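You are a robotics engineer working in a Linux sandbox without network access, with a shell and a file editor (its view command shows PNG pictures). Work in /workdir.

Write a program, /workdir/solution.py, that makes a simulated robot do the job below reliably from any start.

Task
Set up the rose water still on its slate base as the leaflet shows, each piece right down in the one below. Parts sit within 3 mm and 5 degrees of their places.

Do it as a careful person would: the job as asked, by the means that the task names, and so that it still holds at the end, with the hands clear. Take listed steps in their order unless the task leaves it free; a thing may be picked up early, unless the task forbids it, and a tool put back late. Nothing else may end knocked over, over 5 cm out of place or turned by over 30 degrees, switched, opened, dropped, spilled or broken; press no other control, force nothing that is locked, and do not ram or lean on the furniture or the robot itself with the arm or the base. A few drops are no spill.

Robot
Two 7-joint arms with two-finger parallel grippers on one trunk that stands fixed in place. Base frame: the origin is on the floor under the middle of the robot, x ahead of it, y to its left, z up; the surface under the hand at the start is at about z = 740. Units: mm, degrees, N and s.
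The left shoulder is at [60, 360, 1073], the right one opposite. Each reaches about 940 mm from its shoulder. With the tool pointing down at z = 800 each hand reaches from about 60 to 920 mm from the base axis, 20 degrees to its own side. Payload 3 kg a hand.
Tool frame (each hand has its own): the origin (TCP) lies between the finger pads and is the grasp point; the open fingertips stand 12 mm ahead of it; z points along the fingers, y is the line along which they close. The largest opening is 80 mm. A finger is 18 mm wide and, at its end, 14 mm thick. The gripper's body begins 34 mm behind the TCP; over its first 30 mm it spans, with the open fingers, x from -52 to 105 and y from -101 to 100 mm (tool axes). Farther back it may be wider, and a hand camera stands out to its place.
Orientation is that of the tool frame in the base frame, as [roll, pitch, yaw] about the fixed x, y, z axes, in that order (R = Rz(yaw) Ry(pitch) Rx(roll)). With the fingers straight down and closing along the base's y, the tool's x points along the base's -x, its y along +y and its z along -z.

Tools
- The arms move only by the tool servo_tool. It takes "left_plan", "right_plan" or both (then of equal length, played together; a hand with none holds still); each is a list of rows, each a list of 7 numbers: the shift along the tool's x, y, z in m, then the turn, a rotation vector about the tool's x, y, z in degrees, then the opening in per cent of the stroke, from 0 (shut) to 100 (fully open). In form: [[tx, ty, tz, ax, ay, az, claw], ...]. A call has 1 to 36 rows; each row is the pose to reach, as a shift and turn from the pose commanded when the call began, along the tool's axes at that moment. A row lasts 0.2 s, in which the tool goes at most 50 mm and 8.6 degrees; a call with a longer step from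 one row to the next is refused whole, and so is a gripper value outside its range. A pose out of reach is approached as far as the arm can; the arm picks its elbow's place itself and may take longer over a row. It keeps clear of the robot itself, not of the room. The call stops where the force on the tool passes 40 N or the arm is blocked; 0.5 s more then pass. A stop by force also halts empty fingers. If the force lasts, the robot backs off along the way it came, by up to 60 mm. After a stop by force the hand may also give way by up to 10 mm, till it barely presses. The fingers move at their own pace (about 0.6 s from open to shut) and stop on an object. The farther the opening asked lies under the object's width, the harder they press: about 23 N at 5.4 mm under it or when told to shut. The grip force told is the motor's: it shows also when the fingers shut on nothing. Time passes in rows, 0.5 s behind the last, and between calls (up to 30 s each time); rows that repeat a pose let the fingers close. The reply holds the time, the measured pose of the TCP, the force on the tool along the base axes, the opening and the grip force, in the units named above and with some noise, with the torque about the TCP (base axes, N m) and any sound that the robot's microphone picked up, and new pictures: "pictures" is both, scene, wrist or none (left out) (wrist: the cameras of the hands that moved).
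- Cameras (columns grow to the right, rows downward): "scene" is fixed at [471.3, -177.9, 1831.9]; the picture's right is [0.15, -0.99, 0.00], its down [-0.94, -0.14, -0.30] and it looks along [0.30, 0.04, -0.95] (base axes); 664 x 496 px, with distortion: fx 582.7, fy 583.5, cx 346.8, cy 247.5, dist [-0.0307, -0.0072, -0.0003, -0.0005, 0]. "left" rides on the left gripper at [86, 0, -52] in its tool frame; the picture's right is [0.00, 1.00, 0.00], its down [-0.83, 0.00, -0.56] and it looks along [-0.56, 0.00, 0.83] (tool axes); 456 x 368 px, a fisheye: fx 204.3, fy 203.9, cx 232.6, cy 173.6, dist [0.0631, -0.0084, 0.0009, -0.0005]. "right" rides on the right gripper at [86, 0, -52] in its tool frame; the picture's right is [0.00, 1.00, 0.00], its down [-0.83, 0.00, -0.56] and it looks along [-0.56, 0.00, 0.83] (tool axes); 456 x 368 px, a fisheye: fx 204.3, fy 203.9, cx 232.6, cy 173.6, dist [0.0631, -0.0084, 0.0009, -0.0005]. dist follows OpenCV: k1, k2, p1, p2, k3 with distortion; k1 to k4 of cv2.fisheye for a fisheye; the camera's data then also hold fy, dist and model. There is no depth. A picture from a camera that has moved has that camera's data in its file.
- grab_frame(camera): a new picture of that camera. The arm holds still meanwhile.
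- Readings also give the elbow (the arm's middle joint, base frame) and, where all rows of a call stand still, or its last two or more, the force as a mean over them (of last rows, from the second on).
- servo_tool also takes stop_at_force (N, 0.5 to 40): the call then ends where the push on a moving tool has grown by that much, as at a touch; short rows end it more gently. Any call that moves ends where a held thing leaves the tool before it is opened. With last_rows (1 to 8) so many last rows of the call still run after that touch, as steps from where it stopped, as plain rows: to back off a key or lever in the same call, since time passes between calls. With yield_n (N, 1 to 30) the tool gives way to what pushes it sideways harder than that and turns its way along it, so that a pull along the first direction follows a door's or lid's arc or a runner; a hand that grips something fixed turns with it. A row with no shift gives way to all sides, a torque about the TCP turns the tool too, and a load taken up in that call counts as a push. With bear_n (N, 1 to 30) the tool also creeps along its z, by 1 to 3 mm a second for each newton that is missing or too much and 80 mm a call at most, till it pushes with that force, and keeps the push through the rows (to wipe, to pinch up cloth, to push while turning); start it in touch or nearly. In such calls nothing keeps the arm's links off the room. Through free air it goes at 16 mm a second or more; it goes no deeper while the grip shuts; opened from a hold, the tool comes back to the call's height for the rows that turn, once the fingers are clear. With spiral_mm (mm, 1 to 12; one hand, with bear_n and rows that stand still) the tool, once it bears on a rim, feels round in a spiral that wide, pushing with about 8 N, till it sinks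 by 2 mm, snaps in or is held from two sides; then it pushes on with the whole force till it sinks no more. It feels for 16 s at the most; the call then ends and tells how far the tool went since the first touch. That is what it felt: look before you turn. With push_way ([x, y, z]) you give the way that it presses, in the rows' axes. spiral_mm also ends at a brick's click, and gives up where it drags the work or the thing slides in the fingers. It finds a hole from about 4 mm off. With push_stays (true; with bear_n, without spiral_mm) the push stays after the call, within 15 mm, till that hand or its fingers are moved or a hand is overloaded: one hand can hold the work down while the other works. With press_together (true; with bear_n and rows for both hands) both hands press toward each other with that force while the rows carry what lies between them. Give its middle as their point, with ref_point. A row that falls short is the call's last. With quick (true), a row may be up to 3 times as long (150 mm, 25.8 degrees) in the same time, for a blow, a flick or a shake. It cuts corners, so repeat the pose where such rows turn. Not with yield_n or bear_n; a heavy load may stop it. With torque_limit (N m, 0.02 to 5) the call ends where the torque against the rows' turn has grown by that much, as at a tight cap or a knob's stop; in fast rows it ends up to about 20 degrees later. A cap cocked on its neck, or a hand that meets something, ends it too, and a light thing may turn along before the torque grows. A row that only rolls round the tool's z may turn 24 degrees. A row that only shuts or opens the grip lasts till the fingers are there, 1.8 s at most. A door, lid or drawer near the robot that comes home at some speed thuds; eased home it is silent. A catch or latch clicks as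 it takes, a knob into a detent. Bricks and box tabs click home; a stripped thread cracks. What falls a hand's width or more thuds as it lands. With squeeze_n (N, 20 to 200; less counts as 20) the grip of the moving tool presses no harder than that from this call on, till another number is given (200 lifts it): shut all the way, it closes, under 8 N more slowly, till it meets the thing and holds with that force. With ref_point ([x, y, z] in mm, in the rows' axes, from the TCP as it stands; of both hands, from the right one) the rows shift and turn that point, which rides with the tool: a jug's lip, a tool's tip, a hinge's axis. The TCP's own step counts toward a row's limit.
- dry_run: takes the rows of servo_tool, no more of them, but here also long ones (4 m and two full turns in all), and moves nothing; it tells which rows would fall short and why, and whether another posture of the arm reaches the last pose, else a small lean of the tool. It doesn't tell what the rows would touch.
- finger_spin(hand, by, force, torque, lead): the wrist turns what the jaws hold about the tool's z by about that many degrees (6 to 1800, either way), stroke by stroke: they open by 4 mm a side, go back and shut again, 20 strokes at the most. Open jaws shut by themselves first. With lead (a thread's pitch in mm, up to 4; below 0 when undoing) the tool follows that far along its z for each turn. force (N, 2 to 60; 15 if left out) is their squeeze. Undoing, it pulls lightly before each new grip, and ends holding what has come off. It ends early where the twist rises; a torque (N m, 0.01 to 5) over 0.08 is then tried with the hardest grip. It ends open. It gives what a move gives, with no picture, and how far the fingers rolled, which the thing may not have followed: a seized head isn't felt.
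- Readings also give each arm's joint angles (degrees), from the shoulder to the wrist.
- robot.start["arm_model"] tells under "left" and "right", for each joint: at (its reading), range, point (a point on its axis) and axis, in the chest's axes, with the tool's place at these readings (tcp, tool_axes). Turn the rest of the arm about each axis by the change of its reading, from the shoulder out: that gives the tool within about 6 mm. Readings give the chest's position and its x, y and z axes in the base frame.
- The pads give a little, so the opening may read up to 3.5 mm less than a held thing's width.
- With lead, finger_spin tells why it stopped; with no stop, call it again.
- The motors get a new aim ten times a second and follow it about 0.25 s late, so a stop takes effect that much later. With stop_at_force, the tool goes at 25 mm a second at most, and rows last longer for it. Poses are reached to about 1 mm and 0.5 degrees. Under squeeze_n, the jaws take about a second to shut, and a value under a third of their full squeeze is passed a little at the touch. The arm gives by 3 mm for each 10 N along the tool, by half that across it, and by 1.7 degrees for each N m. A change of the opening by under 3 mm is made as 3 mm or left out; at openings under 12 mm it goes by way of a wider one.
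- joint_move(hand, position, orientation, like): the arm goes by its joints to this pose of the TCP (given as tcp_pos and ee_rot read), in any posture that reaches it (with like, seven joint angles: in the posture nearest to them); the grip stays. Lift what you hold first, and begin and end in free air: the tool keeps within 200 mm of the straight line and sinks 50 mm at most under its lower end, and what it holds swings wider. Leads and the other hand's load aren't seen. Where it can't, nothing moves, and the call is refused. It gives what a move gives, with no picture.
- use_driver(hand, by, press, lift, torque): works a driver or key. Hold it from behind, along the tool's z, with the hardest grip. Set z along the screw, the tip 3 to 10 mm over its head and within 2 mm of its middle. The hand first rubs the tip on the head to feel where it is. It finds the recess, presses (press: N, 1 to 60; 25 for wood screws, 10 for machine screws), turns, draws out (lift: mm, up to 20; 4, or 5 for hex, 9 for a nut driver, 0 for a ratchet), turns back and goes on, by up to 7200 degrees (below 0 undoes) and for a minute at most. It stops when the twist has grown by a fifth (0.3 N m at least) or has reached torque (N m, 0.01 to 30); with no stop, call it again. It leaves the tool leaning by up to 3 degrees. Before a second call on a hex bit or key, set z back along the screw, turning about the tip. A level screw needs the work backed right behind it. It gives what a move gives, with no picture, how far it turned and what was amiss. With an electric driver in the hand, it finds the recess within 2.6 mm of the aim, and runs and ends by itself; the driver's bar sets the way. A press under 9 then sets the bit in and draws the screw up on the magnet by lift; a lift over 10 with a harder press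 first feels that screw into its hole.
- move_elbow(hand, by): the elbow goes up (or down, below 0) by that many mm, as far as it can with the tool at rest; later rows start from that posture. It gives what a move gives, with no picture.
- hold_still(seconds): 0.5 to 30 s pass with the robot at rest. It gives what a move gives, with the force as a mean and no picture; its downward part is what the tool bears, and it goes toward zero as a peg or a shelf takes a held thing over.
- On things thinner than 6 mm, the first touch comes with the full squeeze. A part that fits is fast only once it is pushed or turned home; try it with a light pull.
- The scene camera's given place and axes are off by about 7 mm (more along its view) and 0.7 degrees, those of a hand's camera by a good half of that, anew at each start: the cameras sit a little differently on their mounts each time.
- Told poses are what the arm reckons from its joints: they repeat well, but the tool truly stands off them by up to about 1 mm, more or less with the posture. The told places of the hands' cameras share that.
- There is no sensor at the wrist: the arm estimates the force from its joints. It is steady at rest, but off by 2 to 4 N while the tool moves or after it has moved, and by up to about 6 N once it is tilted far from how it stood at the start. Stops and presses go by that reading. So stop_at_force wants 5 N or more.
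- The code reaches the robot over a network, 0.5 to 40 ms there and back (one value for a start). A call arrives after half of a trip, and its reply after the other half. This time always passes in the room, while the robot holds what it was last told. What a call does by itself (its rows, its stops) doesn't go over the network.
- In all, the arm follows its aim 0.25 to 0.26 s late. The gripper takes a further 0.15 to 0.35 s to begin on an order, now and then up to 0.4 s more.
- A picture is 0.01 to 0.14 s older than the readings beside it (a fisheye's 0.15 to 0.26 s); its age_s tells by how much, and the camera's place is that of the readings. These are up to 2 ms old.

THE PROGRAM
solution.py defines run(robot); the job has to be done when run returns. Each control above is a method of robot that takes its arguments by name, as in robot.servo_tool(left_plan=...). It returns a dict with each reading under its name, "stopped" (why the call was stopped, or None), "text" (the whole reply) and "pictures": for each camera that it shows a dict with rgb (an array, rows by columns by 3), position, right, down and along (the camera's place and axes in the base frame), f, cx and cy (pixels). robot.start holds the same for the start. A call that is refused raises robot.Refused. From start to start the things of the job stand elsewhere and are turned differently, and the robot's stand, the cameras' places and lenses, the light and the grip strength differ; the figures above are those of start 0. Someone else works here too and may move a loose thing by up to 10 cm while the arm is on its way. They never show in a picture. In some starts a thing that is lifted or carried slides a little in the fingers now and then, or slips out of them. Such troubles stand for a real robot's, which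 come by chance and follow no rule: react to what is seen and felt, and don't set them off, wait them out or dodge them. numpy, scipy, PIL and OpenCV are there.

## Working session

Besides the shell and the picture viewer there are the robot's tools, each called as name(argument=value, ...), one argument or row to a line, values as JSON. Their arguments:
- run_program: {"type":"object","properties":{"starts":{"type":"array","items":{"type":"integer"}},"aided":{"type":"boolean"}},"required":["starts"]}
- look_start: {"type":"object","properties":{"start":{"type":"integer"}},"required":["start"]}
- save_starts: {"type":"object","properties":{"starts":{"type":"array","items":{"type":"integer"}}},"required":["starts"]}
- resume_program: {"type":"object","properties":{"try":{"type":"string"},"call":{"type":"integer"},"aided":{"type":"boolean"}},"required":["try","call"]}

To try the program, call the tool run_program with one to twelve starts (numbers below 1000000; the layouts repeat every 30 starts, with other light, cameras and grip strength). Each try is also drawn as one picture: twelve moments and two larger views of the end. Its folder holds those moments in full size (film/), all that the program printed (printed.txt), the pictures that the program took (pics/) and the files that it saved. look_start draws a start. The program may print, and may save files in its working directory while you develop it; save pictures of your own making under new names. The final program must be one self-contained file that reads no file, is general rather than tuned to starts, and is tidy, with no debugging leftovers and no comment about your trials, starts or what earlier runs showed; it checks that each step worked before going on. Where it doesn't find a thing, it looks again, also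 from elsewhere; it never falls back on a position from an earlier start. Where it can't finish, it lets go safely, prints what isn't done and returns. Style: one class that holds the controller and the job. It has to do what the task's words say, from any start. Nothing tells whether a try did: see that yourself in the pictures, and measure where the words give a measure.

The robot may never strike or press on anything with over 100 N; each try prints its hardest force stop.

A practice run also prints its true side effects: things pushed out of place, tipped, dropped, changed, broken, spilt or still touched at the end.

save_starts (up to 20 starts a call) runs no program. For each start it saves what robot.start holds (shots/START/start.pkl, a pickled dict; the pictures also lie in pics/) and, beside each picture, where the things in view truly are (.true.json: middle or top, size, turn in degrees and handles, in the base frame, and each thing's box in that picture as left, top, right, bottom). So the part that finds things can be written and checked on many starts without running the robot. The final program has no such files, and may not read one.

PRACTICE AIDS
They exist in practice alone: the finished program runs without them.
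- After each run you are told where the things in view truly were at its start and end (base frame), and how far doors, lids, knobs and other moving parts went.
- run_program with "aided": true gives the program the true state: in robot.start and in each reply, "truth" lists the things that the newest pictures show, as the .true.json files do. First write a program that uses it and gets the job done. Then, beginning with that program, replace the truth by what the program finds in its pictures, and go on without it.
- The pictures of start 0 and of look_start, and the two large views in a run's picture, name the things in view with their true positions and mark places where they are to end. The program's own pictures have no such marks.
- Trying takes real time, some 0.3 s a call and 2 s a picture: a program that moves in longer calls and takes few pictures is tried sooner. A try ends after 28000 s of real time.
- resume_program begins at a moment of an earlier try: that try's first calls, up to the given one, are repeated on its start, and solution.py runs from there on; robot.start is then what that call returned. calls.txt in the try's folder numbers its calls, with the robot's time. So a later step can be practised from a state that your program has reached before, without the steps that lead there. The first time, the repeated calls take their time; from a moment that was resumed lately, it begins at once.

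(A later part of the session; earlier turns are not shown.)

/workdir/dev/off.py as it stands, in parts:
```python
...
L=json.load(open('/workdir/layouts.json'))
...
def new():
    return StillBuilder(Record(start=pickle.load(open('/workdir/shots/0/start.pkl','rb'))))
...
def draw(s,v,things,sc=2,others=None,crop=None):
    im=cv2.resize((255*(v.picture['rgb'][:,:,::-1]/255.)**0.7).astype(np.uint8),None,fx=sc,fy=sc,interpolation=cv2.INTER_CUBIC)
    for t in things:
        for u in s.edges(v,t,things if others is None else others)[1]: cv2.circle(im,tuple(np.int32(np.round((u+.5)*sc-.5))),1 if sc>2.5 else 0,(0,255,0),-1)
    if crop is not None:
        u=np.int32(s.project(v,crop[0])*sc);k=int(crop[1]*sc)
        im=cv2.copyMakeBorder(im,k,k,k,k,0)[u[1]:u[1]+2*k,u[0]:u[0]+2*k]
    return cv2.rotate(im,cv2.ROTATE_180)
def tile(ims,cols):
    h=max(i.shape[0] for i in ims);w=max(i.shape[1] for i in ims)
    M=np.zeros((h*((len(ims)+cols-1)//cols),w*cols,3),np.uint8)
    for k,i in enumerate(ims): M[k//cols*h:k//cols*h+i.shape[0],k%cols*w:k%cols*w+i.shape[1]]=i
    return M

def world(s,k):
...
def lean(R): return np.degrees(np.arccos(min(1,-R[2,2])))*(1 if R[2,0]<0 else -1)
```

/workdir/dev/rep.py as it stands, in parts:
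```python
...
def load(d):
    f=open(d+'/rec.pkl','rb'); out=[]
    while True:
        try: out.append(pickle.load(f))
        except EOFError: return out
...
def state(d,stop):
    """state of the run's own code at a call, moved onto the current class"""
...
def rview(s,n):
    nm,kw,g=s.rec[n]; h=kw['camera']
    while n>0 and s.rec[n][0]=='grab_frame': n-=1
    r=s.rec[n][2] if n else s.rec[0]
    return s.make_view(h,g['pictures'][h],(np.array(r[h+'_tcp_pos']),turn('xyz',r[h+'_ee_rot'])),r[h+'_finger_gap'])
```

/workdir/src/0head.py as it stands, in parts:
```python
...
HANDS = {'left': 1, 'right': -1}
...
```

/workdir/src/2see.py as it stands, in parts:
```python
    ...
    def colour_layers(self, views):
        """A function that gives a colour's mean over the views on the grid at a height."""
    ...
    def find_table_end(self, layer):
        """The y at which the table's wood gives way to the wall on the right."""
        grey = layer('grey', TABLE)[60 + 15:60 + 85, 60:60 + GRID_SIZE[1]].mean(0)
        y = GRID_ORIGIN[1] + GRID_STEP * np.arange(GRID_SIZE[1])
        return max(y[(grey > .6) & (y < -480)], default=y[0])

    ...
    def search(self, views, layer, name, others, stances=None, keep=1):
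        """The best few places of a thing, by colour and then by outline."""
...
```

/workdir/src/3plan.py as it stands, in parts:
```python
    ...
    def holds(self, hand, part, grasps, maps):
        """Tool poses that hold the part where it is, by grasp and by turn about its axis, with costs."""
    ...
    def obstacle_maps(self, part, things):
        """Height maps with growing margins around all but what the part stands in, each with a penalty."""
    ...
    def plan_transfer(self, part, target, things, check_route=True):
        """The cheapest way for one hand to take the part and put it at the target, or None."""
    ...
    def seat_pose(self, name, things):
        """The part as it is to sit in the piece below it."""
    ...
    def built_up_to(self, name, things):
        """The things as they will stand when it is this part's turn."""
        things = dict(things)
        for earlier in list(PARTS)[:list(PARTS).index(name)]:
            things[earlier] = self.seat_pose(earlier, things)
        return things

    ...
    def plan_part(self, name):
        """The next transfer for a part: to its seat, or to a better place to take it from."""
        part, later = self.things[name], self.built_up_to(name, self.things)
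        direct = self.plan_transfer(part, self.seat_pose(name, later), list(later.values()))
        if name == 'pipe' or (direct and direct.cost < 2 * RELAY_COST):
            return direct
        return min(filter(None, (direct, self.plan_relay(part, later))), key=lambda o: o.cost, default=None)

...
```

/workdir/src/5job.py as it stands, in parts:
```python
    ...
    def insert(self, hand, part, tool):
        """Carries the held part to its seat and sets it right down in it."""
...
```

View /workdir/runs/012_start25/film.png

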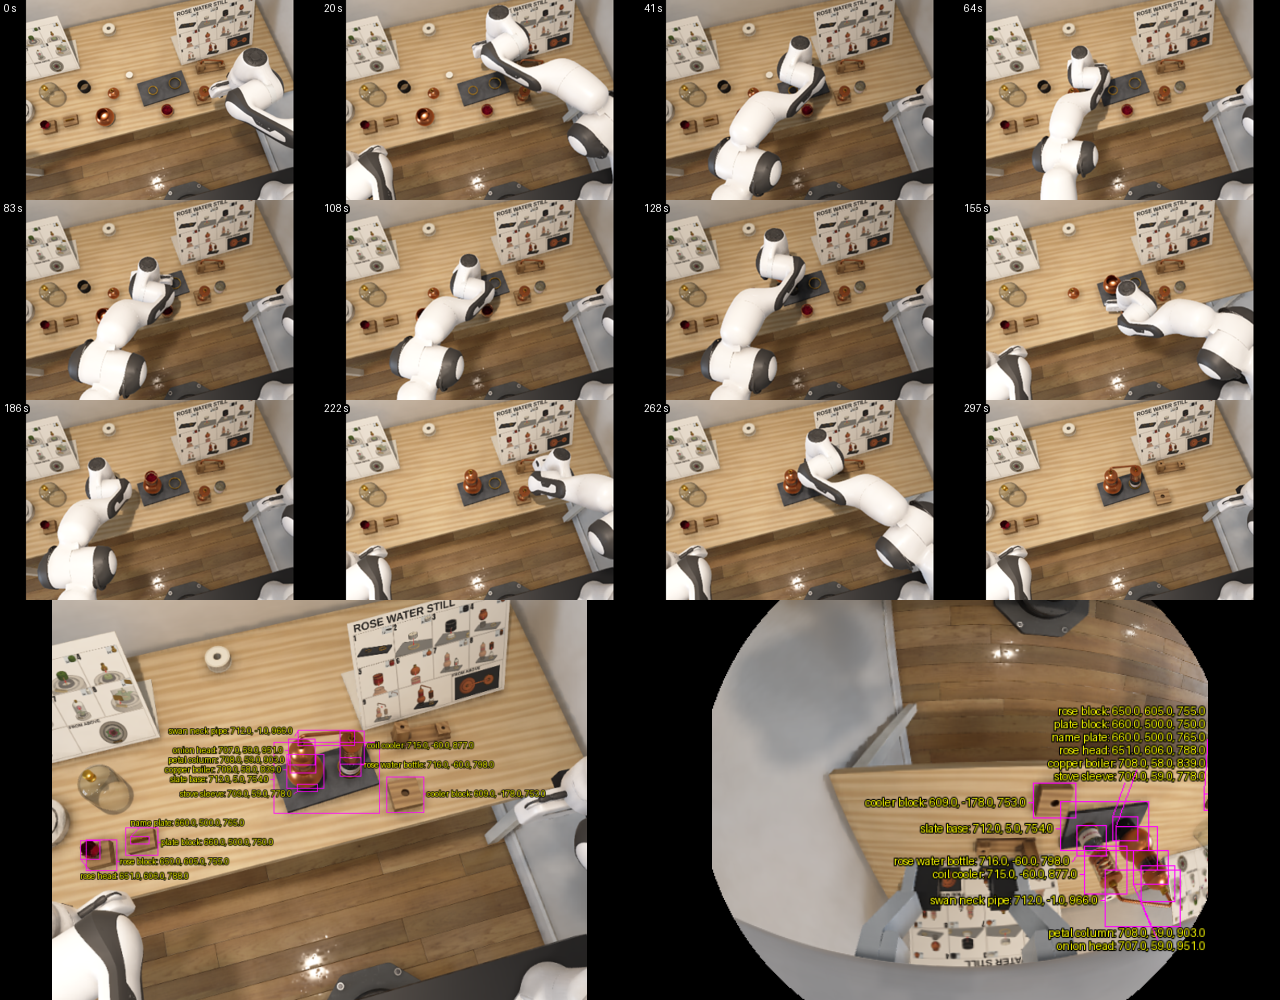

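```bash
cd /workdir/dev; cat > a4.py <<'E'
from rep import *
ims=[]
for n in (151,156,165):
    s=state('/workdir/runs/012_start1',n) if n!=165 else state('/workdir/runs/012_start1',n)
    v=rview(s,n)
    T=[s.things[k] for k in ('pipe','onion head','coil cooler')]
    ims.append(draw(s,v,T,2.2))
    pickle.dump((s.mount,{k:(t.name,t.p,t.R) for k,t in s.things.items()}),open('/tmp/st%d.pkl'%n,'wb'))
ims.append(draw(s,rview(s,154),T[1:],2.2))
cv2.imwrite('/workdir/pics/m.png',tile(ims,2))
E
time python3 a4.py
```

```text
real	1m8.928s
user	1m9.002s
sys	0m0.467s
```

View /workdir/pics/m.png

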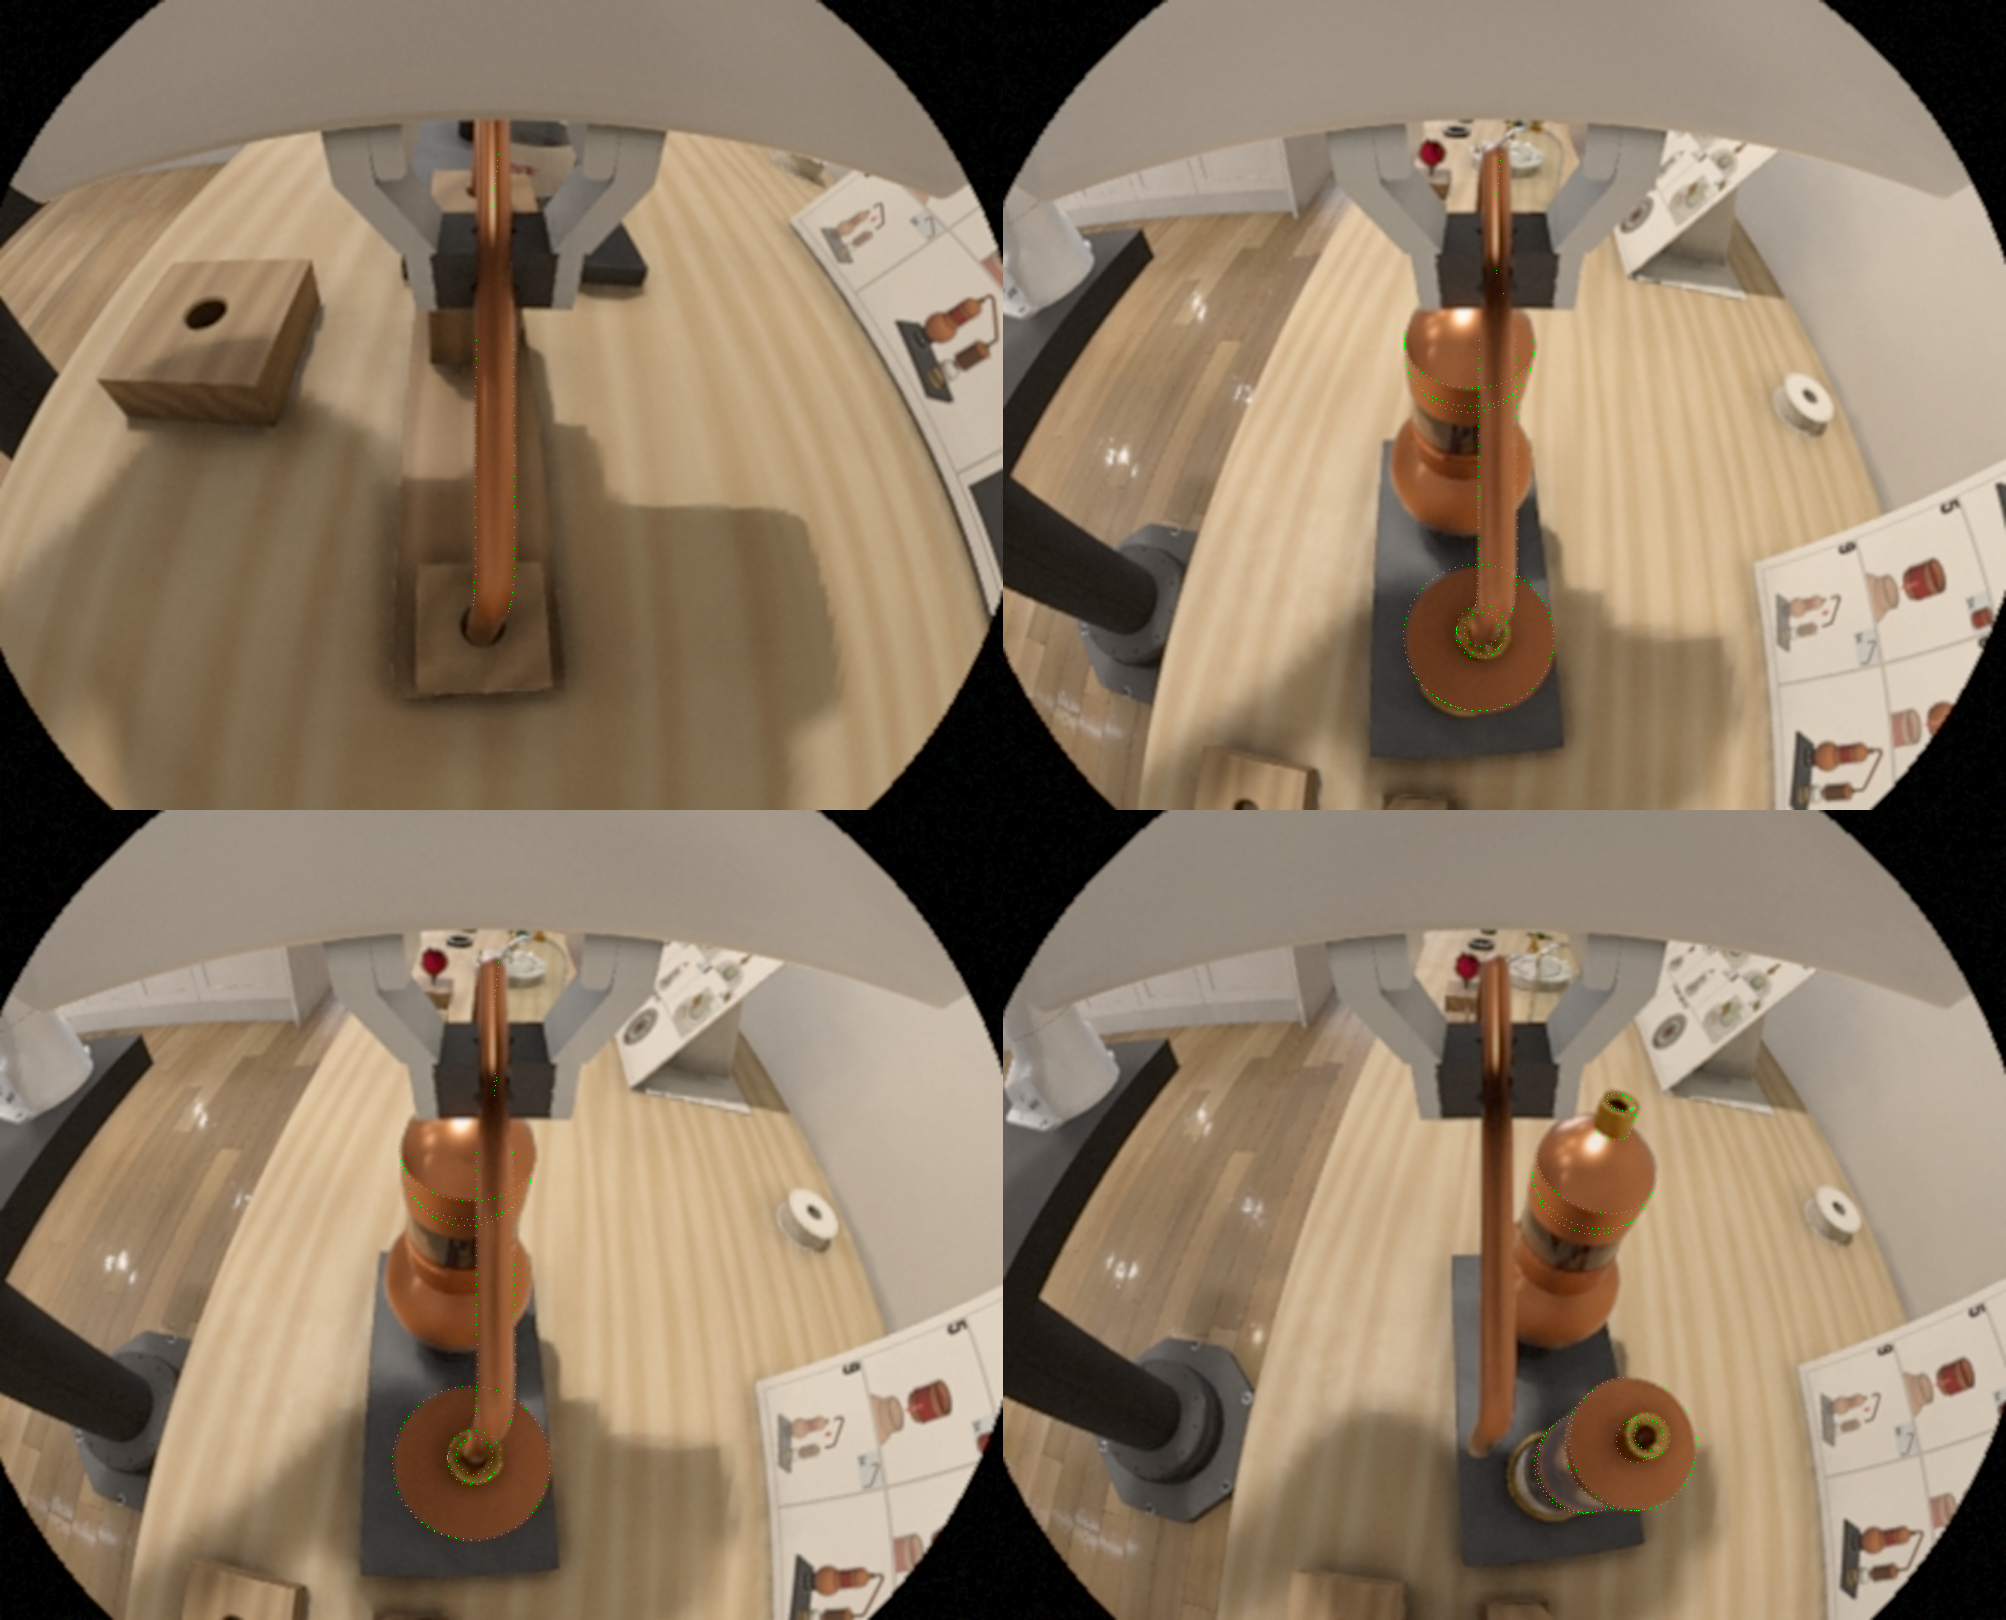

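```bash
cd /workdir/dev; cat > a5.py <<'E'
from rep import *
s=state('/workdir/runs/012_start4',31); W=world(new(),4)
for k,t in s.things.items(): print(k,t.p,W[k].p if k in W else '',round(t.match,2))
print(s.table_end)
later=s.built_up_to('tea light',s.things); part=s.things['tea light']
for t in (part,s.seat_pose('tea light',later)):
    m=s.obstacle_maps(t,list(later.values()))
    for h in HANDS:
        c=s.holds(h,t,s.part_grasps['tea light'],m)[2]; print(h,[(int(lean(g.R)),round(x,1)) for g,x in zip(s.part_grasps['tea light'],c.min(1))])
print(s.plan_transfer(part,s.seat_pose('tea light',later),list(later.values()),False))
s=new(); s.things=world(s,4); print(s.plan_part('tea light'))
s.rec=load('/workdir/runs/012_start1'); s.mount=pickle.load(open('/tmp/st165.pkl','rb'))[0]
ims=[]
for n in range(258,294):
    if s.rec[n][0]=='grab_frame':
        v=rview(s,n); c=np.array([681,-127,750.])
        if v.hand=='right': ims.append(draw(s,v,[],4,crop=(c,60)))
cv2.imwrite('/workdir/pics/m.png',tile(ims,4))
E
time python3 a5.py
```

```text
Setback: no way was found to move the tea light.
slate [727.57 126.37 740.  ] [727. 127. 740.] 0.0
leaflet [856.32 -62.97 740.  ]  0.0
other leaflet [947.94 727.73 740.  ]  0.0
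small ring [733.45 181.77 756.  ] [732.78 182.   756.  ] 0.0
large ring [721.12  61.94 756.  ] [720.18  62.16 756.  ] 0.0
boiler [603.07 345.28 740.  ] [603. 345. 740.] 0.0
coil cooler [600.45 135.36 740.  ] [601. 135. 740.] 0.0
onion head [778.6  317.89 740.  ] [777. 318. 740.] 0.0
rose [638.03 685.5  740.  ] [651. 706. 740.] 0.0
petal column [911.18 300.17 740.  ] [909. 301. 740.] 0.0
pipe [ 776.71 -138.1   752.  ] [ 776. -137.  752.] 0.0
pipe rest [ 776.71 -138.1   740.  ] [ 776. -137.  740.] 0.0
stove sleeve [590.45 233.48 740.  ] [591. 233. 740.] 0.0
tea light [879.53 198.51 740.  ] [877. 199. 740.] 0.0
bottle [589.64  40.98 740.  ] [590.  41. 740.] 0.0
glass dome [800.57 654.97 740.  ] [800. 655. 740.] 0.0
cooler block [630.05 -86.41 740.  ] [630. -85. 740.] 0.0
-576.0
left [(0, np.float64(inf)), (6, np.float64(inf)), (-6, np.float64(inf)), (12, np.float64(inf)), (-12, np.float64(inf)), (17, np.float64(inf)), (-17, np.float64(inf)), (23, np.float64(inf)), (-23, np.float64(inf)), (29, np.float64(inf)), (-29, np.float64(inf)), (36, np.float64(inf)), (-36, np.float64(inf)), (-42, np.float64(inf))]
right [(0, np.float64(inf)), (6, np.float64(inf)), (-6, np.float64(inf)), (12, np.float64(inf)), (-12, np.float64(inf)), (17, np.float64(inf)), (-17, np.float64(inf)), (23, np.float64(inf)), (-23, np.float64(inf)), (29, np.float64(inf)), (-29, np.float64(inf)), (36, np.float64(inf)), (-36, np.float64(inf)), (-42, np.float64(inf))]
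left [(0, np.float64(0.0)), (6, np.float64(0.2)), (-6, np.float64(0.0)), (12, np.float64(0.3)), (-12, np.float64(0.0)), (17, np.float64(0.3)), (-17, np.float64(0.0)), (23, np.float64(0.7)), (-23, np.float64(0.4)), (29, np.float64(2.0)), (-29, np.float64(1.3)), (36, np.float64(6.5)), (-36, np.float64(3.5)), (-42, np.float64(5.6))]
right [(0, np.float64(inf)), (6, np.float64(inf)), (-6, np.float64(inf)), (12, np.float64(inf)), (-12, np.float64(inf)), (17, np.float64(inf)), (-17, np.float64(inf)), (23, np.float64(2.8)), (-23, np.float64(2.2)), (29, np.float64(3.3)), (-29, np.float64(1.3)), (36, np.float64(inf)), (-36, np.float64(3.0)), (-42, np.float64(inf))]
None
namespace(hand='left', cost=np.float64(4.613420446557165), target=None, take=(array([877.  , 199.  , 760.69]), array([[ 0.87,  0.41,  0.28],
       [ 0.39, -0.91,  0.13],
       [ 0.31,  0.  , -0.95]])), put=(array([732.78, 182.  , 776.69]), array([[ 0.93, -0.21,  0.3 ],
       [-0.2 , -0.98, -0.06],
       [ 0.31,  0.  , -0.95]])))
real	0m15.636s
user	0m15.795s
sys	0m0.213s
```

View /workdir/pics/m.png

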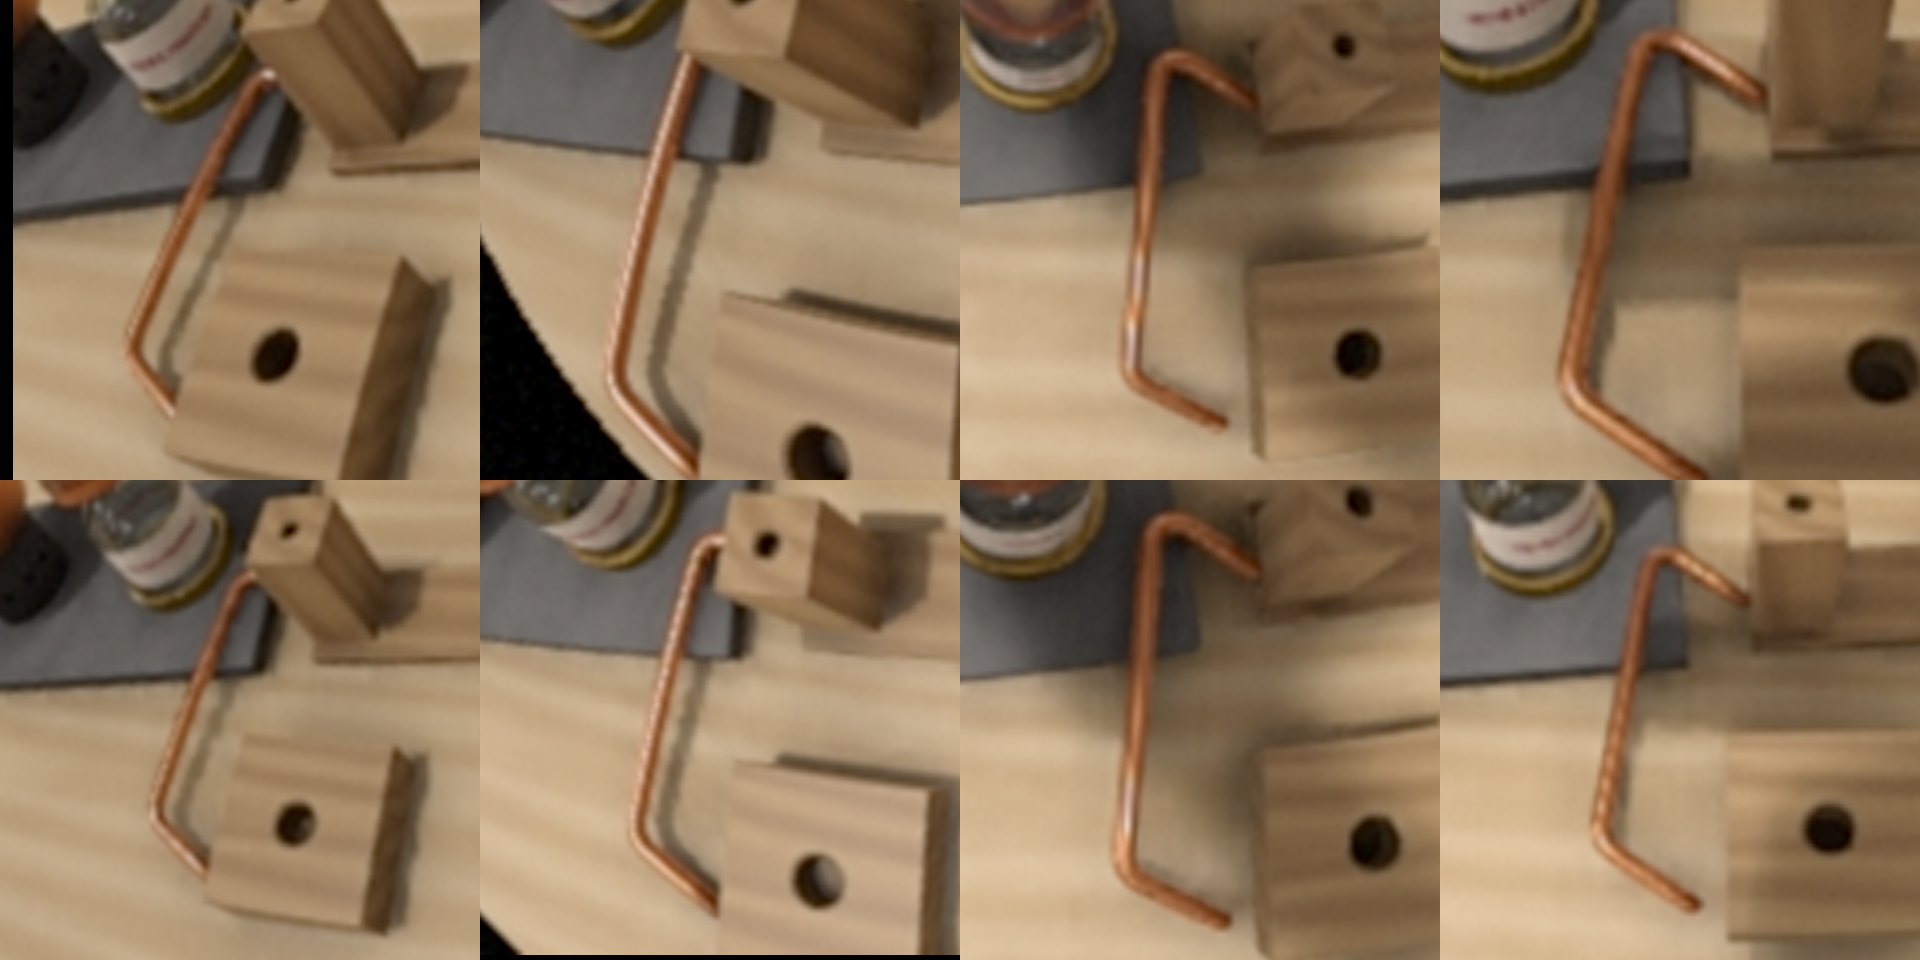

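```bash
cd /workdir/dev; cat > a6.py <<'E'
from rep import *
print([(k,L[k]['leaflet']['centre'],L[k]['leaflet']['yaw']) for k in L if 'leaflet' in L[k]])
ims=[]
for st in (4,1,25,2,6,7,9,10):
    d='/workdir/runs/012_start%d'%st
    s=new(); s.rec=load(d)
    views=[rview(s,n) for n in range(1,19) if s.rec[n][0]=='grab_frame']
    layer=s.colour_layers(views); s.table_end=s.find_table_end(layer)
    F=s.search(views,layer,'leaflet',[],keep=5)
    print(st,[(t.p[:2].round().tolist(),round(np.degrees(np.arctan2(t.R[1,0],t.R[0,0]))),round(t.match,2),round(float(t.colour),2)) for t in F])
    if st==4: ims=[draw(s,v,F[:2],1.1) for v in views]
cv2.imwrite('/workdir/pics/m.png',tile(ims,4))
E
time python3 a6.py
```

```text
[('3', [946.0, -243.0, 873.0], -88.0), ('7', [1048.0, -114.0, 873.0], -77.0), ('14', [967.0, -235.0, 873.0], -86.0), ('19', [969.0, -210.0, 873.0], -93.0), ('21', [1015.0, -174.0, 873.0], -99.0)]
4 [([857.0, -62.0], -89, np.float64(0.69), 0.69), ([943.0, 716.0], -90, np.float64(0.84), 0.48), ([846.0, 90.0], -90, np.float64(0.35), 0.49), ([503.0, -475.0], -89, np.float64(0.22), 0.71), ([501.0, -516.0], -90, np.float64(0.22), 0.52)]
1 [([1008.0, -187.0], -91, np.float64(0.75), 0.97), ([942.0, 623.0], -94, np.float64(0.6), 0.6), ([946.0, 514.0], -90, np.float64(0.56), 0.58), ([1006.0, -244.0], -91, np.float64(0.47), 0.61), ([1014.0, -26.0], -93, np.float64(0.42), 0.6)]
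25 [([830.0, -337.0], -87, np.float64(0.69), 0.76), ([942.0, 628.0], -90, np.float64(0.83), 0.58), ([943.0, 514.0], -90, np.float64(0.55), 0.58), ([837.0, -456.0], -87, np.float64(0.38), 0.55), ([498.0, -471.0], -90, np.float64(0.21), 0.61)]
2 [([950.0, -99.0], -99, np.float64(0.8), 0.93), ([944.0, 669.0], -90, np.float64(0.84), 0.56), ([939.0, -171.0], -99, np.float64(0.52), 0.6), ([976.0, 50.0], -100, np.float64(0.45), 0.62), ([500.0, -463.0], -90, np.float64(0.26), 0.68)]
6 [([950.0, 524.0], -90, np.float64(0.63), 0.8), ([967.0, -425.0], -76, np.float64(0.51), 0.72), ([951.0, 664.0], -90, np.float64(0.51), 0.56), ([951.0, 419.0], -90, np.float64(0.47), 0.58), ([990.0, -487.0], -73, np.float64(0.39), 0.56)]
7 [([958.0, -134.0], -77, np.float64(0.48), 0.92), ([923.0, 10.0], -76, np.float64(0.43), 0.57), ([971.0, -186.0], -77, np.float64(0.34), 0.65), ([948.0, -82.0], -78, np.float64(0.36), 0.58), ([500.0, -478.0], -90, np.float64(0.17), 0.73)]
9 [([973.0, -198.0], -99, np.float64(0.64), 0.95), ([962.0, -264.0], -99, np.float64(0.49), 0.66), ([997.0, -47.0], -99, np.float64(0.49), 0.6), ([943.0, 517.0], -90, np.float64(0.43), 0.59), ([1020.0, 55.0], -101, np.float64(0.34), 0.6)]
10 [([967.0, -275.0], -108, np.float64(0.7), 0.97), ([949.0, -328.0], -108, np.float64(0.63), 0.61), ([902.0, -475.0], -108, np.float64(0.46), 0.71), ([980.0, -236.0], -108, np.float64(0.48), 0.61), ([503.0, -471.0], -89, np.float64(0.18), 0.61)]
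real	0m6.721s
user	0m6.578s
sys	0m0.218s
```

View /workdir/pics/m.png

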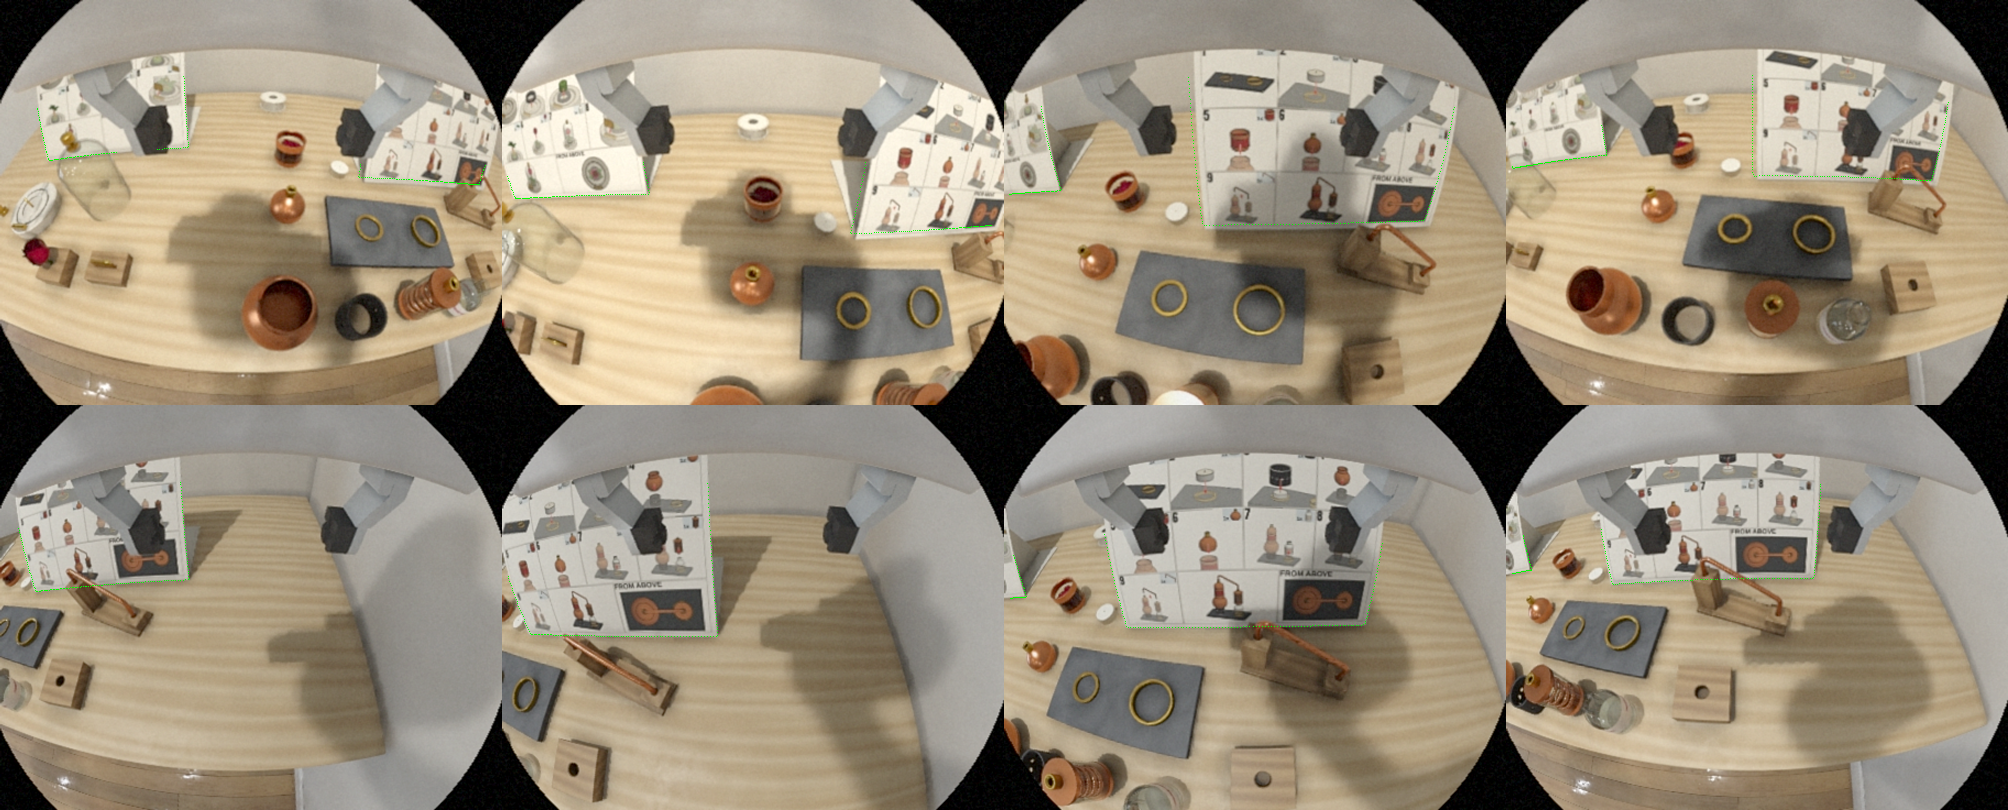

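```bash
cd /workdir; cat > solution.py <<'E'
import numpy as np
def run(robot):
    def show(t,r): print(t,r['time_s'],r['right_tcp_pos'],r['right_ee_rot'],r['right_elbow'],r['right_joint angles'],r['stopped'])
    show('start',robot.start)
    for by in (60,60,200):
        try:
            r=robot.move_elbow(hand='right',by=by); show('elbow',r); print(r['text'][:200])
        except robot.Refused as e: print('refused',e)
    j=list(r['right_joint angles']); like=[22,j[1],0,j[3],0,j[5],j[6]]
    r=robot.joint_move(hand='right',position=r['right_tcp_pos'],orientation=r['right_ee_rot'],like=like); show('joint',r); print(r['text'][:200])
    print({k:robot.start['arm_model']['right'][k] for k in ('range',)} if 'arm_model' in robot.start else None)
E
python3 - <<'E'
import sys; sys.path.insert(0,'dev')
from rep import *
for st in (1,25,2,6,7,9,10):
    rec=load('runs/012_start%d'%st)
    print(st,sorted({(round(r[h+'_finger_gap']),round(r[h+'_gripper_force'])) for nm,kw,r in rec[1:] if nm!='grab_frame' for h in HANDS if r[h+'_gripper_force']>3}), max(abs(r[h+'_joint angles'][2]) for nm,kw,r in rec[1:] if nm!='grab_frame' for h in HANDS))
print(rec[0]['arm_model']['right']['range'])
E
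```

```text
1 [(6, 37), (6, 38), (6, 39), (7, 38), (8, 38), (17, 37), (17, 38), (36, 38), (53, 37), (53, 38), (58, 37), (58, 38), (58, 39), (59, 38)] 27.6
25 [(7, 40), (16, 40), (35, 37), (35, 38), (53, 40), (58, 40)] 26.5
2 [(31, 44), (32, 45), (33, 39)] 65.3
6 [(36, 33), (36, 34), (58, 33), (58, 34), (59, 34)] 139.7
7 [(7, 30), (7, 31), (7, 32), (16, 30), (16, 31), (36, 31), (53, 31), (53, 32), (58, 30), (58, 31), (58, 32), (59, 30), (59, 31)] 26.0
9 [(37, 21), (37, 22)] 52.7
10 [(7, 22), (16, 22), (36, 22), (53, 22), (53, 23), (58, 21), (58, 22), (59, 22), (59, 23)] 35.7
[[-164.0, 164.0], [-99.0, 99.0], [-164.0, 164.0], [6.0, 174.0], [-164.0, 164.0], [-33.0, 179.0], [-209.0, 119.0]]
```

resume_program(
  try="012_start2",
  call=104,
)

```text
start 2: the program ran to its end; ended at 191 s after 4 calls; force stops 0; side effects: still light broken; picture: runs/013_start2/film.png
truly, at the start (base frame, mm): slate base middle [780.0, 50.0, 754.0], turned -80.0 degrees; tea light middle [611.0, 99.0, 748.0], turned 102.0 degrees; stove sleeve middle [632.0, 180.0, 762.0], turned 136.0 degrees; copper boiler middle [661.0, 370.0, 786.0], turned 132.0 degrees; petal column middle [802.0, 274.0, 768.0], turned 165.0 degrees; onion head middle [907.0, 307.0, 770.0], turned 162.0 degrees; rose water bottle middle [640.0, 15.0, 782.0], turned -112.0 degrees; coil cooler middle [653.0, -163.0, 802.0], turned -129.0 degrees; swan neck pipe middle [768.0, -192.0, 802.0], turned -96.0 degrees; cooler block middle [653.0, -163.0, 753.0], turned -129.0 degrees; pipe rest middle [768.0, -192.0, 777.0], turned -96.0 degrees; name plate middle [660.0, 550.0, 765.0], turned -90.0 degrees; plate block middle [660.0, 550.0, 750.0], turned -90.0 degrees; glass dome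 middle [800.0, 605.0, 822.0], turned -90.0 degrees; rose head middle [651.0, 656.0, 788.0], turned -50.0 degrees
truly, at the end (base frame, mm): slate base middle [780.0, 50.0, 754.0], turned -80.0 degrees; tea light middle [613.0, 98.0, 748.0], turned 103.0 degrees; stove sleeve middle [632.0, 180.0, 762.0], turned 136.0 degrees; copper boiler middle [661.0, 370.0, 786.0], turned 132.0 degrees; petal column middle [802.0, 274.0, 768.0], turned 165.0 degrees; onion head middle [907.0, 307.0, 770.0], turned 162.0 degrees; rose water bottle middle [640.0, 15.0, 782.0], turned -112.0 degrees; coil cooler middle [653.0, -163.0, 802.0], turned -129.0 degrees; swan neck pipe middle [768.0, -192.0, 802.0], turned -96.0 degrees; cooler block middle [653.0, -163.0, 753.0], turned -129.0 degrees; pipe rest middle [768.0, -192.0, 777.0], turned -96.0 degrees; rose head middle [651.0, 656.0, 788.0], turned -50.0 degrees; name plate middle [660.0, 550.0, 765.0], turned -90.0 degrees; plate block middle [660.0, 550.0, 750.0], turned -90.0 degrees; leaflet middle [1044.0, -111.0, 873.0], turned -99.0 degrees; rose block middle [650.0, 655.0, 755.0], turned -90.0 degrees
start 187.0 [640.3, -150.8, 1000.4] [179.8, -0.1, 180.0] [190.2, -227.0, 1341.9] [65.8, 23.7, -51.0, 107.8, 21.6, 58.7, 5.7] None
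elbow 188.1 [640.7, -150.7, 1000.3] [179.9, -0.1, 180.0] [196.0, -246.3, 1347.1] [58.0, 20.6, -41.8, 108.0, 16.3, 57.5, 9.2] None
time_s: 188.1
left_tcp_pos: [390.4, 500.0, 1080.3]
left_ee_rot: [179.8, -0.1, -157.2]
left_contact_force: [-1.3, -0.4, -0.2]
left_torque: [0.11, 0.01, -0.06]
left_finger_gap: 80.0
left_gripper_force: 
elbow 189.2 [640.7, -150.9, 1000.4] [179.9, -0.1, 180.0] [204.2, -271.8, 1351.8] [43.9, 17.4, -26.1, 108.3, 9.2, 56.4, 13.7] None
time_s: 189.2
left_tcp_pos: [390.4, 499.9, 1080.3]
left_ee_rot: [179.8, -0.1, -157.2]
left_contact_force: [1.1, -1.7, 0.1]
left_torque: [0.06, 0.19, -0.15]
left_finger_gap: 80.0
left_gripper_force: 0.
elbow 190.1 [640.7, -150.7, 1000.2] [179.9, -0.1, 180.0] [204.2, -271.8, 1351.8] [43.9, 17.4, -26.1, 108.3, 9.3, 56.4, 13.7] None
time_s: 190.1
left_tcp_pos: [390.4, 500.0, 1080.3]
left_ee_rot: [179.8, -0.1, -157.2]
left_contact_force: [1.0, -1.6, 0.1]
left_torque: [0.05, 0.17, -0.17]
left_finger_gap: 80.0
left_gripper_force: 0.
joint 191.3 [640.6, -150.4, 1000.5] [179.9, -0.1, 180.0] [214.0, -299.0, 1354.9] [23.9, 15.8, -4.4, 108.4, 1.6, 55.9, 18.8] None
time_s: 191.3
left_tcp_pos: [390.4, 500.0, 1080.3]
left_ee_rot: [179.8, -0.1, -157.2]
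left_contact_force: [0.1, -1.4, 1.2]
left_torque: [0.25, 0.08, -0.15]
left_finger_gap: 80.0
left_gripper_force: 0.
{'range': [[-164.0, 164.0], [-99.0, 99.0], [-164.0, 164.0], [6.0, 174.0], [-164.0, 164.0], [-33.0, 179.0], [-209.0, 119.0]]}
```

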